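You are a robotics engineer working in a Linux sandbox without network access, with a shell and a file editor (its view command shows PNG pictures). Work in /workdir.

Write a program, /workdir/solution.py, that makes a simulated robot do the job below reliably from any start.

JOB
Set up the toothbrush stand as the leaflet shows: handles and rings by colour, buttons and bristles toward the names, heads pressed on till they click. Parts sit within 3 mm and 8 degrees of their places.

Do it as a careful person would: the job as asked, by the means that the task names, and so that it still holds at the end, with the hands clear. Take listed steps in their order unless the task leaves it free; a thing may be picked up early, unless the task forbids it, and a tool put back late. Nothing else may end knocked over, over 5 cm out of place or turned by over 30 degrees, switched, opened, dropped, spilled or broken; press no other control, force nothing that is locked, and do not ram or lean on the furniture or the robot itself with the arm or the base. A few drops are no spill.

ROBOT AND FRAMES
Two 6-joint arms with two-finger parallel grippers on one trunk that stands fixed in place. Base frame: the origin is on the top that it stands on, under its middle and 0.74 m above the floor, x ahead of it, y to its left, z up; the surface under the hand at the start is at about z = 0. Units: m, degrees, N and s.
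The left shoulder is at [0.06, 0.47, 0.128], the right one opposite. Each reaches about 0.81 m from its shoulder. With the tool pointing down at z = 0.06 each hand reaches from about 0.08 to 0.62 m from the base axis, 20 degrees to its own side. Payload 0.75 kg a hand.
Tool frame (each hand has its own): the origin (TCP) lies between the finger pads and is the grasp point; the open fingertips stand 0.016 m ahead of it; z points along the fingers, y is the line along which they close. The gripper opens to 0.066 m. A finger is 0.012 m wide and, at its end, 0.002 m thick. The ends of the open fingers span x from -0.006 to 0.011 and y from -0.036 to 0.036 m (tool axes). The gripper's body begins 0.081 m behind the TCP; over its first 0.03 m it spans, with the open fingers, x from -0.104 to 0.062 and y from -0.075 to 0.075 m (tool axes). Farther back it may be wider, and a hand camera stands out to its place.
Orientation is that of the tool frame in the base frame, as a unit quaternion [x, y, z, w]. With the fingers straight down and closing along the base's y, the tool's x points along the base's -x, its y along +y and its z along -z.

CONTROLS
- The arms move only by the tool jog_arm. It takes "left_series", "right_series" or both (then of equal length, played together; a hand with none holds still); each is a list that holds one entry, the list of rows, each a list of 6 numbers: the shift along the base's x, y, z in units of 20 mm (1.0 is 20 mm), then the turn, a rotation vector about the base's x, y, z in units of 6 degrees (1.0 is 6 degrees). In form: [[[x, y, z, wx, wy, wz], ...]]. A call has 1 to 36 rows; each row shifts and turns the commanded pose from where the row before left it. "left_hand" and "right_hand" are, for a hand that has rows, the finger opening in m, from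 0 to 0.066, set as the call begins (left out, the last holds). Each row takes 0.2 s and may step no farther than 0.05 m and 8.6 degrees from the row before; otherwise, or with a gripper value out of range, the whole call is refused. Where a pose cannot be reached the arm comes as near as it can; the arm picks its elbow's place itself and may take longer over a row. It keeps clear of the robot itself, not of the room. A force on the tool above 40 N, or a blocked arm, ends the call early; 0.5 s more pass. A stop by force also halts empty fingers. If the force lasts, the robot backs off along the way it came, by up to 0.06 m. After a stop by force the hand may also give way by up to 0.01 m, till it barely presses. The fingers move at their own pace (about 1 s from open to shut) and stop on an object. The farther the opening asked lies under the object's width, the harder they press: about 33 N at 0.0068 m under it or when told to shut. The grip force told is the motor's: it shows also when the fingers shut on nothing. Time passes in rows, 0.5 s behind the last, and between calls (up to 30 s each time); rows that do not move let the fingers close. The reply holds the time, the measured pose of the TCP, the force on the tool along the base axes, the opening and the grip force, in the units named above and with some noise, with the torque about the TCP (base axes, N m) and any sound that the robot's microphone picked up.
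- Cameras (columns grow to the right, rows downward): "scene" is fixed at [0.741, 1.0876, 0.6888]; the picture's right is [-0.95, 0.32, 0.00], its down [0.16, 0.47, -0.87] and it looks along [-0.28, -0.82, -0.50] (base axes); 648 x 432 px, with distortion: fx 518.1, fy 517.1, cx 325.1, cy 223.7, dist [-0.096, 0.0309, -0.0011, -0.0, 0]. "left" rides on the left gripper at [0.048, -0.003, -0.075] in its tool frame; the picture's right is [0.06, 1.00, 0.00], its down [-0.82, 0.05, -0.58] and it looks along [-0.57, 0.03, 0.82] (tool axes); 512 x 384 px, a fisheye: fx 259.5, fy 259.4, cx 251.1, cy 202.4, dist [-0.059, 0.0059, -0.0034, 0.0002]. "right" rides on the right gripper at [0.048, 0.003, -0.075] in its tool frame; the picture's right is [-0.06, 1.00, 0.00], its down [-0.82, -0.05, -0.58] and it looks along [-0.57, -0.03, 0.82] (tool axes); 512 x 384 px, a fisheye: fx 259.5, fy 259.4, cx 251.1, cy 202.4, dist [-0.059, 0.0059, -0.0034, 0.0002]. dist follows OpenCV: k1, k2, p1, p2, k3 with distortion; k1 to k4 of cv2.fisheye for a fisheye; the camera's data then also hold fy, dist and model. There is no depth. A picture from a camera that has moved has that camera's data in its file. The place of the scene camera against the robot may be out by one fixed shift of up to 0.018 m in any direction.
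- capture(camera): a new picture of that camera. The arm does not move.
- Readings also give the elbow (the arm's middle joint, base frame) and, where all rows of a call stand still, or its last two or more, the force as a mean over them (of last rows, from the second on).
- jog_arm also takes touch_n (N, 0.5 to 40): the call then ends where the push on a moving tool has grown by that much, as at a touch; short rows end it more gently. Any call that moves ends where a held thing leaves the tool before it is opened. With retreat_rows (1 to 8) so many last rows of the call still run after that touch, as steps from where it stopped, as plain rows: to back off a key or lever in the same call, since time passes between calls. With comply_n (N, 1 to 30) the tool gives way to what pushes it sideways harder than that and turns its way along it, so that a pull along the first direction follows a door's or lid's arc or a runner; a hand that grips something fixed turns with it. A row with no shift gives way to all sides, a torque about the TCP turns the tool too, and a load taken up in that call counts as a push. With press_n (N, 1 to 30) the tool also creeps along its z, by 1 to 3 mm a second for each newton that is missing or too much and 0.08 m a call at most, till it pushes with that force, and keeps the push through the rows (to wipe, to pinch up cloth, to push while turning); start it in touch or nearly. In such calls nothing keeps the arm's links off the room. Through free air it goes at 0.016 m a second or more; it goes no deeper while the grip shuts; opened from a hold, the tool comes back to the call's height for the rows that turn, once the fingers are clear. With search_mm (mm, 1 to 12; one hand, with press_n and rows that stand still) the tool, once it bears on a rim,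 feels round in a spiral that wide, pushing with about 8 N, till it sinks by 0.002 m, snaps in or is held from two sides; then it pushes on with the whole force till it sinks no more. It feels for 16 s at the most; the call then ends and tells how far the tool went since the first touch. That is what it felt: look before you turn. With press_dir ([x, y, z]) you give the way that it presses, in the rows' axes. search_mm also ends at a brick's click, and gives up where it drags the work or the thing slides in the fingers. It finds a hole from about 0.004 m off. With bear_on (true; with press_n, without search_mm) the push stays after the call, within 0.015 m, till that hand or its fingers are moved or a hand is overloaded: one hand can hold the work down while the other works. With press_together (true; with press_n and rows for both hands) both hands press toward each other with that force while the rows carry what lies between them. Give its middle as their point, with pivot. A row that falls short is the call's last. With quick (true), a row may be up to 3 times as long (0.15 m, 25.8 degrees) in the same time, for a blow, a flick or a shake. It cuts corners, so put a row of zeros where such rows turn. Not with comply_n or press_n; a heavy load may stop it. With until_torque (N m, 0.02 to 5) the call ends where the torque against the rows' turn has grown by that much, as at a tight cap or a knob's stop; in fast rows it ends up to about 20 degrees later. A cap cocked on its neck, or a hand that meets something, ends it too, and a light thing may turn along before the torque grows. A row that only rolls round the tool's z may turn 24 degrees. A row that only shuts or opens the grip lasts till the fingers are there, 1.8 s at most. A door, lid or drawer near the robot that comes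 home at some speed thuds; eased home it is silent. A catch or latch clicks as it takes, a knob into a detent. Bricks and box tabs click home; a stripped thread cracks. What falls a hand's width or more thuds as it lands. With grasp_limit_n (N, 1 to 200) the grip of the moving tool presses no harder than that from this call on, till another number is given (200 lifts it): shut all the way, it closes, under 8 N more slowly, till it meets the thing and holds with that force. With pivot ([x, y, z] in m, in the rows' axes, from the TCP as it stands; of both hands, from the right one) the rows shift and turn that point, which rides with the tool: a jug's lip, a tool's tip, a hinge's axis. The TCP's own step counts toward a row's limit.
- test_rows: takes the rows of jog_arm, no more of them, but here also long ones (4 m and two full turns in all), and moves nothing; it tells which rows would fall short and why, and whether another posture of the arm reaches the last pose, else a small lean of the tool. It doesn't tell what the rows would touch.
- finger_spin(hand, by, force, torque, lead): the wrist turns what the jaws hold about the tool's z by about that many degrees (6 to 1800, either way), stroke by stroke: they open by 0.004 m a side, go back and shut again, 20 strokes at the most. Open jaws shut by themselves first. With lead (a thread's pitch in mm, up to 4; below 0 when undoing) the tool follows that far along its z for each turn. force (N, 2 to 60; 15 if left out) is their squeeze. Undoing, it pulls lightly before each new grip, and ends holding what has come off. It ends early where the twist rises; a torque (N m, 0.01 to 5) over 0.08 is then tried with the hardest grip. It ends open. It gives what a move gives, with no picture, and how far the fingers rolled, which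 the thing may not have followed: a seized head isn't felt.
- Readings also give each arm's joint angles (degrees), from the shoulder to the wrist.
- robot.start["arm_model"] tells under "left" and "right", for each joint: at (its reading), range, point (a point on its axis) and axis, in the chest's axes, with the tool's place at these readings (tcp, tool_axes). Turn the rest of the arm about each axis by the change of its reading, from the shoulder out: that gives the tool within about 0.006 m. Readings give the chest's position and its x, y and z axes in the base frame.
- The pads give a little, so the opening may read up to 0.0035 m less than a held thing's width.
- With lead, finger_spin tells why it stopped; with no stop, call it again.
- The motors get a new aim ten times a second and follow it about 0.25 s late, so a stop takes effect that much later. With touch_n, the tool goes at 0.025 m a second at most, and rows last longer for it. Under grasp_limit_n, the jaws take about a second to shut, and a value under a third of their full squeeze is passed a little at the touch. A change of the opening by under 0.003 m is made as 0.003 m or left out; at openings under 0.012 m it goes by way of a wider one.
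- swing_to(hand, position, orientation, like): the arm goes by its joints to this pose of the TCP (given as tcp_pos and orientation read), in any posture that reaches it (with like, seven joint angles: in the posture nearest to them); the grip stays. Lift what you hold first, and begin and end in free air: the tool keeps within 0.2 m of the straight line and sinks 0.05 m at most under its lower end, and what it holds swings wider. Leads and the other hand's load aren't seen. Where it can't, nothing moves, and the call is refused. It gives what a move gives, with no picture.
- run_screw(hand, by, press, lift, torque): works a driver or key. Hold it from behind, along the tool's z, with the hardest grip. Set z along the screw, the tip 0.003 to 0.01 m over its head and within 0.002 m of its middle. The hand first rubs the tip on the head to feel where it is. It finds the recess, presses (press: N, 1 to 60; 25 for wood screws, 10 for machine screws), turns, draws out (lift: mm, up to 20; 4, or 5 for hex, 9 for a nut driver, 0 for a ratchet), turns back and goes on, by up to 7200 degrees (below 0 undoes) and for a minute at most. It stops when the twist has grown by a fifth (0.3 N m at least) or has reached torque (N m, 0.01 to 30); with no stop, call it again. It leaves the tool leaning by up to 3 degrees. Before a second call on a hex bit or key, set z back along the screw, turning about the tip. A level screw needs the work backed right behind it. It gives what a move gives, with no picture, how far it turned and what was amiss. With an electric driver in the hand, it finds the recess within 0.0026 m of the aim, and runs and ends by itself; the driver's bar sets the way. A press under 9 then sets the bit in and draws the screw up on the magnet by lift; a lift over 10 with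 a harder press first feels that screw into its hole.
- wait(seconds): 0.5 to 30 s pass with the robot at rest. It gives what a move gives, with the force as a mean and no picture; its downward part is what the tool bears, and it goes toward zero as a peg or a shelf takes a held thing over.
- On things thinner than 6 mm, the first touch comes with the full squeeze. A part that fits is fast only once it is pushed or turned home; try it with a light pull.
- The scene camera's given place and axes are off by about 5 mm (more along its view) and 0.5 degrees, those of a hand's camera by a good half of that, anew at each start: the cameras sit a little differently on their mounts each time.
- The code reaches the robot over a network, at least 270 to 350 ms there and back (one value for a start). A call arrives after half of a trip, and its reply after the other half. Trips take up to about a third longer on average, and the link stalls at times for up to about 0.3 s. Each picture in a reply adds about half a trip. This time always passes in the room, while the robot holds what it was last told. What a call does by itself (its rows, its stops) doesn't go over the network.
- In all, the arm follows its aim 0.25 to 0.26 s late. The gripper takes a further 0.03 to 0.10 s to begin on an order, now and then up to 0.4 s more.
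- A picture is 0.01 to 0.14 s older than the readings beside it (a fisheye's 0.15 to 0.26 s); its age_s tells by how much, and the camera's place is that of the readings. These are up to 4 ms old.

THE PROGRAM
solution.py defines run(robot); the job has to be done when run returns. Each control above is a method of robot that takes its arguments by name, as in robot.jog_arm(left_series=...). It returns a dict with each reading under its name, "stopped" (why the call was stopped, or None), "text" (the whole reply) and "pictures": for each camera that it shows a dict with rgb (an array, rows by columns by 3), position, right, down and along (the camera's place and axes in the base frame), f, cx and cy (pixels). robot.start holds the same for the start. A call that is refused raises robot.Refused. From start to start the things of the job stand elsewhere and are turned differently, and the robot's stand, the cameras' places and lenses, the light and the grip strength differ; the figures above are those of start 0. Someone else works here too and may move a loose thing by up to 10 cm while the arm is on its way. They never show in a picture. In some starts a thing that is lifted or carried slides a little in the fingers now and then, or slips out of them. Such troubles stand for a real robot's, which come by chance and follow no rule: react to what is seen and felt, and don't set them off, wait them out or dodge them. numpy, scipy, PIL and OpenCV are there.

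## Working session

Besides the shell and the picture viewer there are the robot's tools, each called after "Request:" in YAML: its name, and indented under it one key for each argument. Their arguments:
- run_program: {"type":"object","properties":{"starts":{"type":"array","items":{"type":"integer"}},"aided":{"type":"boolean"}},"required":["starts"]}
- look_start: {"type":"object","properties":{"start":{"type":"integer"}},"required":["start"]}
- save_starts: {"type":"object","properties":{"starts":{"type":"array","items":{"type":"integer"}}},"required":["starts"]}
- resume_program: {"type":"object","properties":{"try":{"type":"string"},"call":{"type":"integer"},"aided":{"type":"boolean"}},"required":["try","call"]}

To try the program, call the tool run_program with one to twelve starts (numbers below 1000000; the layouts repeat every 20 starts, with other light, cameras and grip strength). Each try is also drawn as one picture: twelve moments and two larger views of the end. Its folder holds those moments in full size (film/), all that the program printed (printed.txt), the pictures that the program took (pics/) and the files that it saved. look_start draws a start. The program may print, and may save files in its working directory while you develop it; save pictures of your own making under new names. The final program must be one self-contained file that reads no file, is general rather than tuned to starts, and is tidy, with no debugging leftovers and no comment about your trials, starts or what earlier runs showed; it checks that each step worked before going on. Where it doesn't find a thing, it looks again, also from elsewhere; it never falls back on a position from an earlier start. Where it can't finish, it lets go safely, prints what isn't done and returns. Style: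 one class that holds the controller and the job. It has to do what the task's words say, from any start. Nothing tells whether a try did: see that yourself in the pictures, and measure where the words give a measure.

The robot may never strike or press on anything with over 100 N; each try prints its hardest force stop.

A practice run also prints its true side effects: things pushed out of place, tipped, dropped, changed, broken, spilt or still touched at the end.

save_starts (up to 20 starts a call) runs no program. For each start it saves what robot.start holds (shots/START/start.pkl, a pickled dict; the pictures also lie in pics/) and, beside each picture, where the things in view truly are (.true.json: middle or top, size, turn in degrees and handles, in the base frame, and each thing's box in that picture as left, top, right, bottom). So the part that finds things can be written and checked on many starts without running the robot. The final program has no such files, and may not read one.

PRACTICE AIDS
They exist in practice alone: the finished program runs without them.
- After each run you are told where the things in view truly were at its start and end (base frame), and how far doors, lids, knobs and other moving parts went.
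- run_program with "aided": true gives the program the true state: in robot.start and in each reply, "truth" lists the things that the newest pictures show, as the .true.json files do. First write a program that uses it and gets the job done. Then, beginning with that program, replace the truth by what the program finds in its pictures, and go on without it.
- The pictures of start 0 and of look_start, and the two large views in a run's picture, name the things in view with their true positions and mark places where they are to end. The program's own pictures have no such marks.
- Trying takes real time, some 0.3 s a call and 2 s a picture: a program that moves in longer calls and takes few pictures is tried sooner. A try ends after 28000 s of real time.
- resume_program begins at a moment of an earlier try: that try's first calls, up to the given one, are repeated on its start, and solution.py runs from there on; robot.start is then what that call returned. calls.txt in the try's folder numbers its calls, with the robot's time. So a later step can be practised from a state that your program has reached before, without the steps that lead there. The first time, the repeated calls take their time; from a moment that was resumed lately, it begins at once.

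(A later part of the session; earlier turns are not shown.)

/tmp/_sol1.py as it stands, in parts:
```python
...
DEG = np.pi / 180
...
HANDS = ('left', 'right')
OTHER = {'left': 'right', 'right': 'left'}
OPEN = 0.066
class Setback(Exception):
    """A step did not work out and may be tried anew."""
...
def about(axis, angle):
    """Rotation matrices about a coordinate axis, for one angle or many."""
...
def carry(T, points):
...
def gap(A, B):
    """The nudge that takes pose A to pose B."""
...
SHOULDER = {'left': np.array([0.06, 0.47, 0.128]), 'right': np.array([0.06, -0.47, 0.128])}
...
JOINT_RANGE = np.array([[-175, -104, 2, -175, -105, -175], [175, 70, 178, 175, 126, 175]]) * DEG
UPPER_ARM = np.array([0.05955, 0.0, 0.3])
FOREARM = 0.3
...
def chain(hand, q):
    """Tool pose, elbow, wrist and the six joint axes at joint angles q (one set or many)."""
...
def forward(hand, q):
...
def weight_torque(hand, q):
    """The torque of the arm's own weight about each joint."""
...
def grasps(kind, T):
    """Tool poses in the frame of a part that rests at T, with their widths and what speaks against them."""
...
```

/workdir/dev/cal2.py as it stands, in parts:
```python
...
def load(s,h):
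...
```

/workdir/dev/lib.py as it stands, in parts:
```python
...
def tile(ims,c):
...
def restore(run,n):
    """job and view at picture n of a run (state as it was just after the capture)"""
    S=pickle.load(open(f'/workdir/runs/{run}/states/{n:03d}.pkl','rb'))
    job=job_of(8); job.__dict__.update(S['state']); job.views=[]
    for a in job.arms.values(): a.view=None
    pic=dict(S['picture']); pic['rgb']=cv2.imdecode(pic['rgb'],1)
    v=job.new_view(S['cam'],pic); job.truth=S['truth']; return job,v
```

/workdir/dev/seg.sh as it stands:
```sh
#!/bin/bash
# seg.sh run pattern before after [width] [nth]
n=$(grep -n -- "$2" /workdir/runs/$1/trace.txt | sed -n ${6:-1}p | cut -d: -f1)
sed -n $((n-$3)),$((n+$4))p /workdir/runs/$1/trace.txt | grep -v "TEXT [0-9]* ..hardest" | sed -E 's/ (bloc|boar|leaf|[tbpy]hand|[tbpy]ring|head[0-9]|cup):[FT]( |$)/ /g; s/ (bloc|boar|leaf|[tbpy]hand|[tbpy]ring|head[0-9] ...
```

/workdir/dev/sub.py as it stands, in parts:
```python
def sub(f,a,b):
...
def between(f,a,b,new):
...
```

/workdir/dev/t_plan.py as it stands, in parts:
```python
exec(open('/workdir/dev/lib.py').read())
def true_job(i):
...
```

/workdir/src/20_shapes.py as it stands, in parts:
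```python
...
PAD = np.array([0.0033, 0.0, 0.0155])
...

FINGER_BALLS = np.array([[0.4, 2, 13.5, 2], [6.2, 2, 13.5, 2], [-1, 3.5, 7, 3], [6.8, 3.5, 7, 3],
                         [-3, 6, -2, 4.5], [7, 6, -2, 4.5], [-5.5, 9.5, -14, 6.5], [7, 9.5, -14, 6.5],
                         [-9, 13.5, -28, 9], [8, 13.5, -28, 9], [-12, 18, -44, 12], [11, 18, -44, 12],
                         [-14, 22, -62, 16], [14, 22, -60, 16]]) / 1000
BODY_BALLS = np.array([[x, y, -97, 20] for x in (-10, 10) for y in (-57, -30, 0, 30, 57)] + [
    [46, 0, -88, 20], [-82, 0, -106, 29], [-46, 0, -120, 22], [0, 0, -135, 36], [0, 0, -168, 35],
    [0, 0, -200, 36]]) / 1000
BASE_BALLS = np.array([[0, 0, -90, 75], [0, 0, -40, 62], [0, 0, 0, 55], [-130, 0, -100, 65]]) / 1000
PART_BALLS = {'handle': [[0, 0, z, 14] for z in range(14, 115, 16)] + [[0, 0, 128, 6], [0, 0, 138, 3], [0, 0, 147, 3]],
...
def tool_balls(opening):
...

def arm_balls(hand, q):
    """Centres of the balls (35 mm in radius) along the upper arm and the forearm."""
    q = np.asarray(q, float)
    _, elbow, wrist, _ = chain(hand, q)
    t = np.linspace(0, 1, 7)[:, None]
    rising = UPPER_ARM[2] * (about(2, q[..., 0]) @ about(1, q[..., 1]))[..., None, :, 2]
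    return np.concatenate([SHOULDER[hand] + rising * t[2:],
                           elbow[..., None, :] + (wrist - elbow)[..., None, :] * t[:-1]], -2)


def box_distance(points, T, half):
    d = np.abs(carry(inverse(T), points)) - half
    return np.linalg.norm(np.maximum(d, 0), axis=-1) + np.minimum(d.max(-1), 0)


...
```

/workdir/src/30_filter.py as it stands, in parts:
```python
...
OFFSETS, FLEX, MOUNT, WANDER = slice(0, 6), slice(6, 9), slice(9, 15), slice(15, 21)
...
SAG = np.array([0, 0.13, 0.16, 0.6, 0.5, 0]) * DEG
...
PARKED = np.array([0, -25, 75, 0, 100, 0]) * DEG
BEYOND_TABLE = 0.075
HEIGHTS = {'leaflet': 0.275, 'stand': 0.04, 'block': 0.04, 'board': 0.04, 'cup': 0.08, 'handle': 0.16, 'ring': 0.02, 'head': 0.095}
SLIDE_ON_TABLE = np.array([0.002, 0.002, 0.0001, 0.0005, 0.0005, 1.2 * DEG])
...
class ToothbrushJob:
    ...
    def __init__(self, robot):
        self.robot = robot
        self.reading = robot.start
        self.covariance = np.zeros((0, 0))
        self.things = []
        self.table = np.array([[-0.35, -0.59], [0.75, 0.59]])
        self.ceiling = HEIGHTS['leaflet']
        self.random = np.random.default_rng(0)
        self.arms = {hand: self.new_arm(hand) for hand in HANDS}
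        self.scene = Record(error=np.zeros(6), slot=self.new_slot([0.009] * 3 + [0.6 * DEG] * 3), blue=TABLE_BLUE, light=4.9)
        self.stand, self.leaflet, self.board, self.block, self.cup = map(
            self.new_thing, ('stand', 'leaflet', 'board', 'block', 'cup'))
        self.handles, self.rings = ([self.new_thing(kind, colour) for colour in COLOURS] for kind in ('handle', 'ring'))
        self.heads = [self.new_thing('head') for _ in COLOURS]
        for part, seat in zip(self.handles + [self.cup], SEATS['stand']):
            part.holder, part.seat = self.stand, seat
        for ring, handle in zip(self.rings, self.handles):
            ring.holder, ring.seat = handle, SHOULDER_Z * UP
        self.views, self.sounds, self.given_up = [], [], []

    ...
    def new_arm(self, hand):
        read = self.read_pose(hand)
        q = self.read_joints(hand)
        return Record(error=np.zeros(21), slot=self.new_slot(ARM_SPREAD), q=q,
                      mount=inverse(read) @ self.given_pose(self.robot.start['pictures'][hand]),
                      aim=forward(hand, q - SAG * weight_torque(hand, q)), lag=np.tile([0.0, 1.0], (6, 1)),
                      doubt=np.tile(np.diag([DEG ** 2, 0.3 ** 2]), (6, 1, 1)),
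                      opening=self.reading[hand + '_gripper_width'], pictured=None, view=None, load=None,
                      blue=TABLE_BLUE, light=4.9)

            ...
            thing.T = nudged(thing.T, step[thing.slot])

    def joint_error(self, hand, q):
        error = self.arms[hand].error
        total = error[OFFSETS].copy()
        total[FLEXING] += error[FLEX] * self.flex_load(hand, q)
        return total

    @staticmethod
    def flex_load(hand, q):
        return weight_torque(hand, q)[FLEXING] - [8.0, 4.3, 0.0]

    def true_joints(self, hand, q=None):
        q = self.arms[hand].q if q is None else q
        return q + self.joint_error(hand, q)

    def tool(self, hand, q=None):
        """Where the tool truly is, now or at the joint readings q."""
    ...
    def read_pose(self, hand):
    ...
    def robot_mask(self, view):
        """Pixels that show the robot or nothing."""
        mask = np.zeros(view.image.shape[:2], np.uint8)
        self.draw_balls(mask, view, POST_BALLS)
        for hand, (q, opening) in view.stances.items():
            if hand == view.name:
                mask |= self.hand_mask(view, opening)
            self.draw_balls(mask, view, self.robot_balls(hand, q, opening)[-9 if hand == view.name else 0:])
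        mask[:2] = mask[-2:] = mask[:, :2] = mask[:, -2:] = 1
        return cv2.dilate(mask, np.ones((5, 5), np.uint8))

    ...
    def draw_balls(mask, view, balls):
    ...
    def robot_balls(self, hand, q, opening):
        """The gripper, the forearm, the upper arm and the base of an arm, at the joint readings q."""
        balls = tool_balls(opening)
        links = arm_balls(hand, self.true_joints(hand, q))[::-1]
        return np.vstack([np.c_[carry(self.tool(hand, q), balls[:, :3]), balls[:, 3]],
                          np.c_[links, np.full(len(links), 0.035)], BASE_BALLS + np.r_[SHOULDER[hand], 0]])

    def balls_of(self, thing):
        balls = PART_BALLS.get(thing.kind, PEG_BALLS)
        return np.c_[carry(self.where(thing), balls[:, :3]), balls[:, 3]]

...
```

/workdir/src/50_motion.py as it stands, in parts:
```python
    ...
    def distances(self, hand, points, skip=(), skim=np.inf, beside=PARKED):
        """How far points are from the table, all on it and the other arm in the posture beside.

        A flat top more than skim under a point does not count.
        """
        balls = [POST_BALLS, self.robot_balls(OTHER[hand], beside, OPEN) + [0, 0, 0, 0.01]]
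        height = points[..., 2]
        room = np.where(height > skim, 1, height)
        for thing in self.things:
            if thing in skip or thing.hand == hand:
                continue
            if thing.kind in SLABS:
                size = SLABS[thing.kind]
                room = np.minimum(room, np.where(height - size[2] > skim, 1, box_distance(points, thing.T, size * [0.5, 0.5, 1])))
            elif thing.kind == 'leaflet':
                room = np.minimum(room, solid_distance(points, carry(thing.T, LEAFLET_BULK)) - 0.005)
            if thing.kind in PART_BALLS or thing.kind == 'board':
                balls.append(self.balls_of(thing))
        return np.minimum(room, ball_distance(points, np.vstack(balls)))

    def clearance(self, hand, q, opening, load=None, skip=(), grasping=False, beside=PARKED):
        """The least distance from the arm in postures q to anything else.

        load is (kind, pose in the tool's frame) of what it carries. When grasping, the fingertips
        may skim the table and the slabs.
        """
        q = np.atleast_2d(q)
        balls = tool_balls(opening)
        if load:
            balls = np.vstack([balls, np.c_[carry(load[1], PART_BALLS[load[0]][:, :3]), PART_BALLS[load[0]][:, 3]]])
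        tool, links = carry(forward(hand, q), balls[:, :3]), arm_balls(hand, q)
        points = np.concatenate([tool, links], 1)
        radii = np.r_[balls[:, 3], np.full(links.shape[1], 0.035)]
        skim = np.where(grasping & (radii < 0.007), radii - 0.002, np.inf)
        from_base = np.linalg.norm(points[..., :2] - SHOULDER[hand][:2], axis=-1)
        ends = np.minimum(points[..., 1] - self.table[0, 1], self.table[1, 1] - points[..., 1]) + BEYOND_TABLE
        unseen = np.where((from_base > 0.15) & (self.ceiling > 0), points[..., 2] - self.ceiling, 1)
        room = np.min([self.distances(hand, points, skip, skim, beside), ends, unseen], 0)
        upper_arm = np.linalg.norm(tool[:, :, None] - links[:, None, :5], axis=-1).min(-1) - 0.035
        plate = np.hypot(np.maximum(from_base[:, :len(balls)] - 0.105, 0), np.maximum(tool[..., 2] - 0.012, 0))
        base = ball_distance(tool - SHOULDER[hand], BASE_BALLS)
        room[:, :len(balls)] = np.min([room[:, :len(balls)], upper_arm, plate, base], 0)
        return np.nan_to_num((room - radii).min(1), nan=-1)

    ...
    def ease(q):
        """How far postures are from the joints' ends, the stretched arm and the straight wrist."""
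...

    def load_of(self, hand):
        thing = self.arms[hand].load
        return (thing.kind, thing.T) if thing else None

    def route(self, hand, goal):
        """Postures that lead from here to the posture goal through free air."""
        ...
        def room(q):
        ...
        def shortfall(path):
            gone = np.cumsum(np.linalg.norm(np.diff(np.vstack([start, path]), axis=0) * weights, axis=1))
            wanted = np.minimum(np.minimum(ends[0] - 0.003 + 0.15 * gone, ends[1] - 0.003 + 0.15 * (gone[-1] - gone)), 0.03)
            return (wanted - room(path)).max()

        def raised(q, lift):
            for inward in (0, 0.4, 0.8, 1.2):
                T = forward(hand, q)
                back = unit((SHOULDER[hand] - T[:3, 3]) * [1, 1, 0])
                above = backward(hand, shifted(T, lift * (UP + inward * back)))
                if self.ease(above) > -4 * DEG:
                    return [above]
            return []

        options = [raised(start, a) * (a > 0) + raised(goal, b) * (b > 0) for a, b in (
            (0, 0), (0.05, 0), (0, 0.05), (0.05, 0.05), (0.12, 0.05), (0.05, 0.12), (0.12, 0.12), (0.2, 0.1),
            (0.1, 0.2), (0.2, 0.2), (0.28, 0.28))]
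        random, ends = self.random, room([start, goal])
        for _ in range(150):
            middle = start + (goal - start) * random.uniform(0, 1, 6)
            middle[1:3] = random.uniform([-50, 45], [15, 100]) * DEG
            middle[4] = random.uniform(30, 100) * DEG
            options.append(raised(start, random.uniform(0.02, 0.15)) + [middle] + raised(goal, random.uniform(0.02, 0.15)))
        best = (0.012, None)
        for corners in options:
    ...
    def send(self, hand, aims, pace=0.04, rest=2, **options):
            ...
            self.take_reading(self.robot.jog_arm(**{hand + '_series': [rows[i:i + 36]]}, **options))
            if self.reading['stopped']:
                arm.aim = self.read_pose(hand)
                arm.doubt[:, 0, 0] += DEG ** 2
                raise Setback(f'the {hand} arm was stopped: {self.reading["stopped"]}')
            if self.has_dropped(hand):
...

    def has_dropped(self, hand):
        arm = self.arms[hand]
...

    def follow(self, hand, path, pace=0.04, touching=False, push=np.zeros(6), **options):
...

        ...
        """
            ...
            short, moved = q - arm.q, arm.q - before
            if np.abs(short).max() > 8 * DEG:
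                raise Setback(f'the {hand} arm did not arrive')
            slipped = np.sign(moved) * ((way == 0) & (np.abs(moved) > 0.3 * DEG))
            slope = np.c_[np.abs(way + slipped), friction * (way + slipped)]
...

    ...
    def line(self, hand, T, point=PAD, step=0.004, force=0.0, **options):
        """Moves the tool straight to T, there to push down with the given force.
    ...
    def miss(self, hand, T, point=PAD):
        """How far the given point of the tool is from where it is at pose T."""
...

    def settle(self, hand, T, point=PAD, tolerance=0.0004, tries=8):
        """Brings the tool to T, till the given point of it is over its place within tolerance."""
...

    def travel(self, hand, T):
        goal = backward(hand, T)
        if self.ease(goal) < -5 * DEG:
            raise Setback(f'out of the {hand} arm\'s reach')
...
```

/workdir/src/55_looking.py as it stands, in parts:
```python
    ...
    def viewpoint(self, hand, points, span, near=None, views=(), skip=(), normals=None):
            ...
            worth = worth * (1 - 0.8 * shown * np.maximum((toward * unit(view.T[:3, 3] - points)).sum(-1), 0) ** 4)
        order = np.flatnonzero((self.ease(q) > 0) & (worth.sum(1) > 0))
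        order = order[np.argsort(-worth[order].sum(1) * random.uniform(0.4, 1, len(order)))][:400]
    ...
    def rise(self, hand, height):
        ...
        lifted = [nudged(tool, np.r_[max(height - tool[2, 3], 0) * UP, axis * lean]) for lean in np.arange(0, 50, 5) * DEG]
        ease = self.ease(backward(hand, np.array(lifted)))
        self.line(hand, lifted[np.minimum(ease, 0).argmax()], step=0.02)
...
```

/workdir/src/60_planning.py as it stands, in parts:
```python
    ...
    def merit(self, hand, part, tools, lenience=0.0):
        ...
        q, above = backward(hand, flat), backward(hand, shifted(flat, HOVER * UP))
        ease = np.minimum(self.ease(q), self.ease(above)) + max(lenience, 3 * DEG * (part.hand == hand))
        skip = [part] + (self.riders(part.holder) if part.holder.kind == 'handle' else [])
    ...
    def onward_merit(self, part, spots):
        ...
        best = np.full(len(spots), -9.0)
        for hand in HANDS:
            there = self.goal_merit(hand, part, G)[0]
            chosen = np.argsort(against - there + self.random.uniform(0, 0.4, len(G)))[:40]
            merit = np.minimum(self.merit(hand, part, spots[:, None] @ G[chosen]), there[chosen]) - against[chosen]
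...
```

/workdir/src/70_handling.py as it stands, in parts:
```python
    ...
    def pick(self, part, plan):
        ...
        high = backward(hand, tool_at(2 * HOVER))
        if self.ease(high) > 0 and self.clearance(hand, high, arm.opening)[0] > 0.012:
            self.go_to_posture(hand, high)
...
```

```bash
cd /workdir && python3 - <<'E'
exec(open('dev/sub.py').read())
f='src/20_shapes.py'
between(f,"FINGER_BALLS = ","BODY_BALLS","""FINGER_BALLS = np.array([[0.4, 2, 13.5, 2], [6.2, 2, 13.5, 2], [-1, 3.5, 7, 3], [6.8, 3.5, 7, 3],
                         [-3, 6, -2, 4.5], [7, 6, -2, 4.5], [-5.5, 9.5, -14, 6.5], [7, 9.5, -14, 6.5],
                         [-9, 13.5, -28, 9], [8, 13.5, -28, 9], [-12, 18, -44, 12], [11, 18, -44, 12],
                         [-14, 22, -62, 16], [14, 22, -60, 16], [-10, 6, -14, 4], [11, 6, -14, 4],
                         [-15, 8, -28, 5], [13, 8, -28, 5], [-20, 10, -44, 6], [15, 10, -41, 6],
                         [23, 13, -54, 9], [23, 13, -69, 9], [22, 29, -57, 11]]) / 1000
""")
between(f,"def arm_balls","def box_distance",'''def arm_balls(hand, q):
    """Centres of the balls along the upper arm, and of those along the forearm."""
    q = np.asarray(q, float)
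    _, elbow, wrist, _ = chain(hand, q)
    axes = (about(2, q[..., 0]) @ about(1, q[..., 1]))[..., None, :, :]
    upper = np.array([[t, side] for t in np.linspace(1 / 3, 1, 5) for side in (-0.033, 0.033)])
    fore = np.array([[0, -0.03], [0, 0.03], [1, -0.02], [1, 0.02], [2, 0], [3, 0], [4, 0], [5, 0]]) / [6, 1]
    return (SHOULDER[hand] + upper[:, :1] * UPPER_ARM[2] * axes[..., 2] + upper[:, 1:] * axes[..., 1],
            elbow[..., None, :] + fore[:, :1] * (wrist - elbow)[..., None, :] + fore[:, 1:] * axes[..., 1])


''')
sub(f,"BASE_BALLS = ","LINK_RADIUS = 0.035\nBASE_BALLS = ")
f='src/30_filter.py'
sub(f,"BEYOND_TABLE = 0.075\n","")
sub(f,"        self.ceiling = HEIGHTS['leaflet']\n","        self.ceiling, self.overhang = HEIGHTS['leaflet'], 0.04\n")
sub(f,"            self.draw_balls(mask, view, self.robot_balls(hand, q, opening)[-9 if hand == view.name else 0:])\n",
"            self.draw_balls(mask, view, np.vstack(self.robot_balls(hand, q, opening)[2 * (hand == view.name):]))\n")
between(f,"        links = arm_balls(hand, self.true_joints(hand, q))[::-1]","    def balls_of",'''        upper, fore = (np.c_[links, np.full(len(links), LINK_RADIUS)] for links in arm_balls(hand, self.true_joints(hand, q)))
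        return np.c_[carry(self.tool(hand, q), balls[:, :3]), balls[:, 3]], fore, upper, BASE_BALLS + np.r_[SHOULDER[hand], 0]

''')
f='src/50_motion.py'
sub(f,"self.robot_balls(OTHER[hand], beside, OPEN) + ","np.vstack(self.robot_balls(OTHER[hand], beside, OPEN)) + ")
between(f,"        tool, links = carry(","        skim = ",'''        tool, (upper, fore) = carry(forward(hand, q), balls[:, :3]), arm_balls(hand, q)
        points = np.concatenate([tool, upper, fore], 1)
        radii = np.r_[balls[:, 3], np.full(points.shape[1] - len(balls), LINK_RADIUS)]
''')
sub(f,"+ BEYOND_TABLE","+ self.overhang")
sub(f,"np.linalg.norm(tool[:, :, None] - links[:, None, :5], axis=-1).min(-1) - 0.035","np.linalg.norm(tool[:, :, None] - upper[:, None], axis=-1).min(-1) - LINK_RADIUS")
between(f,"    @staticmethod\n    def ease","    def load_of",'''    def ease(self, hand, q):
        """How far postures are from the joints' ends, the stretched arm, the straight wrist and the waist's axis."""
        q = q - self.arms[hand].error[OFFSETS]
        low = np.maximum(JOINT_RANGE[0] + 6 * DEG, np.array([-180, -180, 24, -180, 14, -180]) * DEG)
        high = JOINT_RANGE[1] - np.array([6, 5, 8, 6, 7, 6]) * DEG
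        out = about(1, q[..., 1])[..., 0, :] @ UPPER_ARM + FOREARM * np.sin(q[..., 1] + q[..., 2])
        return np.nan_to_num(np.minimum(np.minimum(q - low, high - q).min(-1), (out - 0.1) / FOREARM), nan=-1)

''')
sub(f,"            return (wanted - room(path)).max()\n","            return max((wanted - room(path)).max(), min(least_ease, 0) - 2 * DEG - self.ease(hand, path).min())\n")
sub(f,"self.ease(above) > -4 * DEG","self.ease(hand, above) > -3 * DEG")
sub(f,"        random, ends = self.random, room([start, goal])\n","        random, ends, least_ease = self.random, room([start, goal]), self.ease(hand, np.array([start, goal])).min() - DEG\n")
sub(f,"self.ease(goal) < -5 * DEG","self.ease(hand, goal) < -4.5 * DEG")
between(f,"            if self.reading['stopped']:","    def has_dropped",'''            stopped = self.reading['stopped']
            if stopped:
                arm.aim = self.read_pose(hand)
                arm.doubt[:, 0, 0] += (0.3 * DEG) ** 2
                self.overhang -= 0.015 * ('arm on something' in stopped and abs(self.reading[hand + '_elbow'][1]) > 0.5)
                raise Setback(f'the {hand} arm was stopped: {stopped}')
            if 'out of reach' in self.reading['text']:
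                self.guess_aim(hand)
                raise Setback(f'the {hand} arm fell short')
            if self.has_dropped(hand):
                raise Setback(f'the {arm.load.name} slipped out')

    def guess_aim(self, hand):
        """Takes the commanded pose to be the one that holds the arm where it is, and learns its lag anew."""
        arm = self.arms[hand]
        arm.aim = forward(hand, arm.q - SAG * weight_torque(hand, arm.q))
        arm.lag, arm.doubt = np.tile([0.0, 1.0], (6, 1)), np.tile(np.diag([DEG ** 2, 0.3 ** 2]), (6, 1, 1))

''')
sub(f,"                arm.aim = self.read_pose(hand)\n                arm.doubt[:, 0, 0] += (0.3 * DEG) ** 2\n","                self.guess_aim(hand)\n                arm.aim = self.read_pose(hand)\n")
sub(f,"""            if np.abs(short).max() > 8 * DEG:
""","""            if np.abs(short).max() > 8 * DEG:
                self.guess_aim(hand)
""")
between(f,"    def settle(","    def travel",'''    def settle(self, hand, T, point=PAD, tolerance=0.0004, tries=4):
        """Brings the tool to T, till the given point of it is over its place within tolerance."""
        arm = self.arms[hand]
        lag = arm.lag
        for attempt in range(tries):
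            off = np.linalg.norm(self.miss(hand, T, point) * [1, 1, 0.3])
            if off < tolerance * (1 + attempt / tries) and np.linalg.norm(gap(self.tool(hand), T)[3:]) < 1.5 * DEG:
                return
            self.line(hand, T, point)
        if self.miss(hand, T, point)[2] > 0.0045:
            arm.lag = lag
            raise Setback(f'something is in the {hand} hand\\'s way')

''')
f='src/30_filter.py'
sub(f,"""                      aim=forward(hand, q - SAG * weight_torque(hand, q)), lag=np.tile([0.0, 1.0], (6, 1)),
                      doubt=np.tile(np.diag([DEG ** 2, 0.3 ** 2]), (6, 1, 1)),
                      opening""","""                      aim=None, lag=None, doubt=None, opening""")
sub(f,"opening=self.reading[hand + '_gripper_width'], pictured=None, view=None, load=None,\n                      blue","opening=self.reading[hand + '_gripper_width'],\n                      pictured=None, view=None, load=None, blue")
sub(f,"        self.scene = Record(","        for hand in HANDS:\n            self.guess_aim(hand)\n        self.scene = Record(")
f='src/55_looking.py'
sub(f,"self.ease(q)","self.ease(hand, q)"); sub(f,"self.ease(backward","self.ease(hand, backward")
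f='src/60_planning.py'
sub(f,"np.minimum(self.ease(q), self.ease(above))","np.minimum(self.ease(hand, q), self.ease(hand, above))")
sub('src/70_handling.py',"self.ease(high)","self.ease(hand, high)")
sub('dev/lib.py',"job.views=[]\n","job.views=[]; job.overhang=.04\n")
E
cat > /tmp/b.py <<'E'
exec(open('/workdir/dev/lib.py').read())
job,v=restore('018_start28',116)
h=job.heads[1]
G,w,a=grasps('head',h.T)
for k in (0,2,6,10,13):
    T=h.T@G[k]; b=tool_balls(.03); P=carry(T,b[:,:3]); d=job.distances('right',P,[h])-b[:,3]; i=d.argmin(); print(k,T[:3,2].round(2),b[i],P[i].round(3),d[i].round(3))
for n in range(116,121):
    job,v=restore('018_start28',n); print(n,v.name,[(job.true_joints(h)/DEG).round() for h in HANDS])
job,v=restore('018_start28',118)
for hd in HANDS:
    print(job.clearance(hd,job.true_joints(hd),.03,beside=job.arms[OTHER[hd]].q),job.ease(hd,job.true_joints(hd)))
    try: print(len(job.route(hd,PARKED)))
    except Setback as e: print(e)
E
OMP_NUM_THREADS=1 python3 /tmp/b.py; dev/seg.sh 018_start28 "no free way" 8 0 120
```

```text
0 [ 0.25  0.47 -0.85] [ 0.     0.    -0.2    0.036] [-0.036  0.022  0.187] -0.036
2 [ 0.42  0.78 -0.47] [ 0.01  -0.03  -0.097  0.02 ] [-0.005  0.016  0.052] -0.043
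6 [0.11 0.2  0.97] [ 0.     0.    -0.2    0.036] [-0.009  0.072 -0.196] -0.232
10 [ 0.42  0.78 -0.47] [-0.082  0.    -0.106  0.029] [-0.052 -0.009 -0.014] -0.043
13 [ 0.14  0.26 -0.96] [-0.082  0.    -0.106  0.029] [-0.039  0.015  0.093] -0.019
116 right [array([  1., -24.,  73.,  -2., 100.,  -0.]), array([ 43., -32., 130.,  -6.,  75.,  44.])]
117 right [array([  1., -24.,  73.,  -2., 100.,  -0.]), array([ 16., -11., 117., -11.,  70., 126.])]
118 right [array([  1., -24.,  73.,  -2., 100.,  -0.]), array([ -26.,    3.,  110.,   27.,   83., -119.])]
119 right [array([  1., -24.,  73.,  -2., 100.,  -0.]), array([ -63.,  -20.,  133.,   20.,   97., -154.])]
120 left [array([-88.,  46.,  58.,  35.,  22., -36.]), array([ -1., -21.,  71.,   0., 103.,  -2.])]
[0.1036] 0.19821182838558263
2
[0.0371] 0.6395211120077795
35
453 study head1
in_place head1 False [ 203.1 -132.2 92.2 -17.3] 0 e[-1,1,-1]y179t92/91
SETBACK 453 head: no way to handle the head
453 bring head2
453 study head2
in_place head2 False [ 315.4 -127.6 0.3 11.1] 2 e[-3,0,0]y-1
plan head2 right final pitch 10 w 0.011 worth 1.50
453 pick head2 
SETBACK 453 head: no free way for the left arm
```

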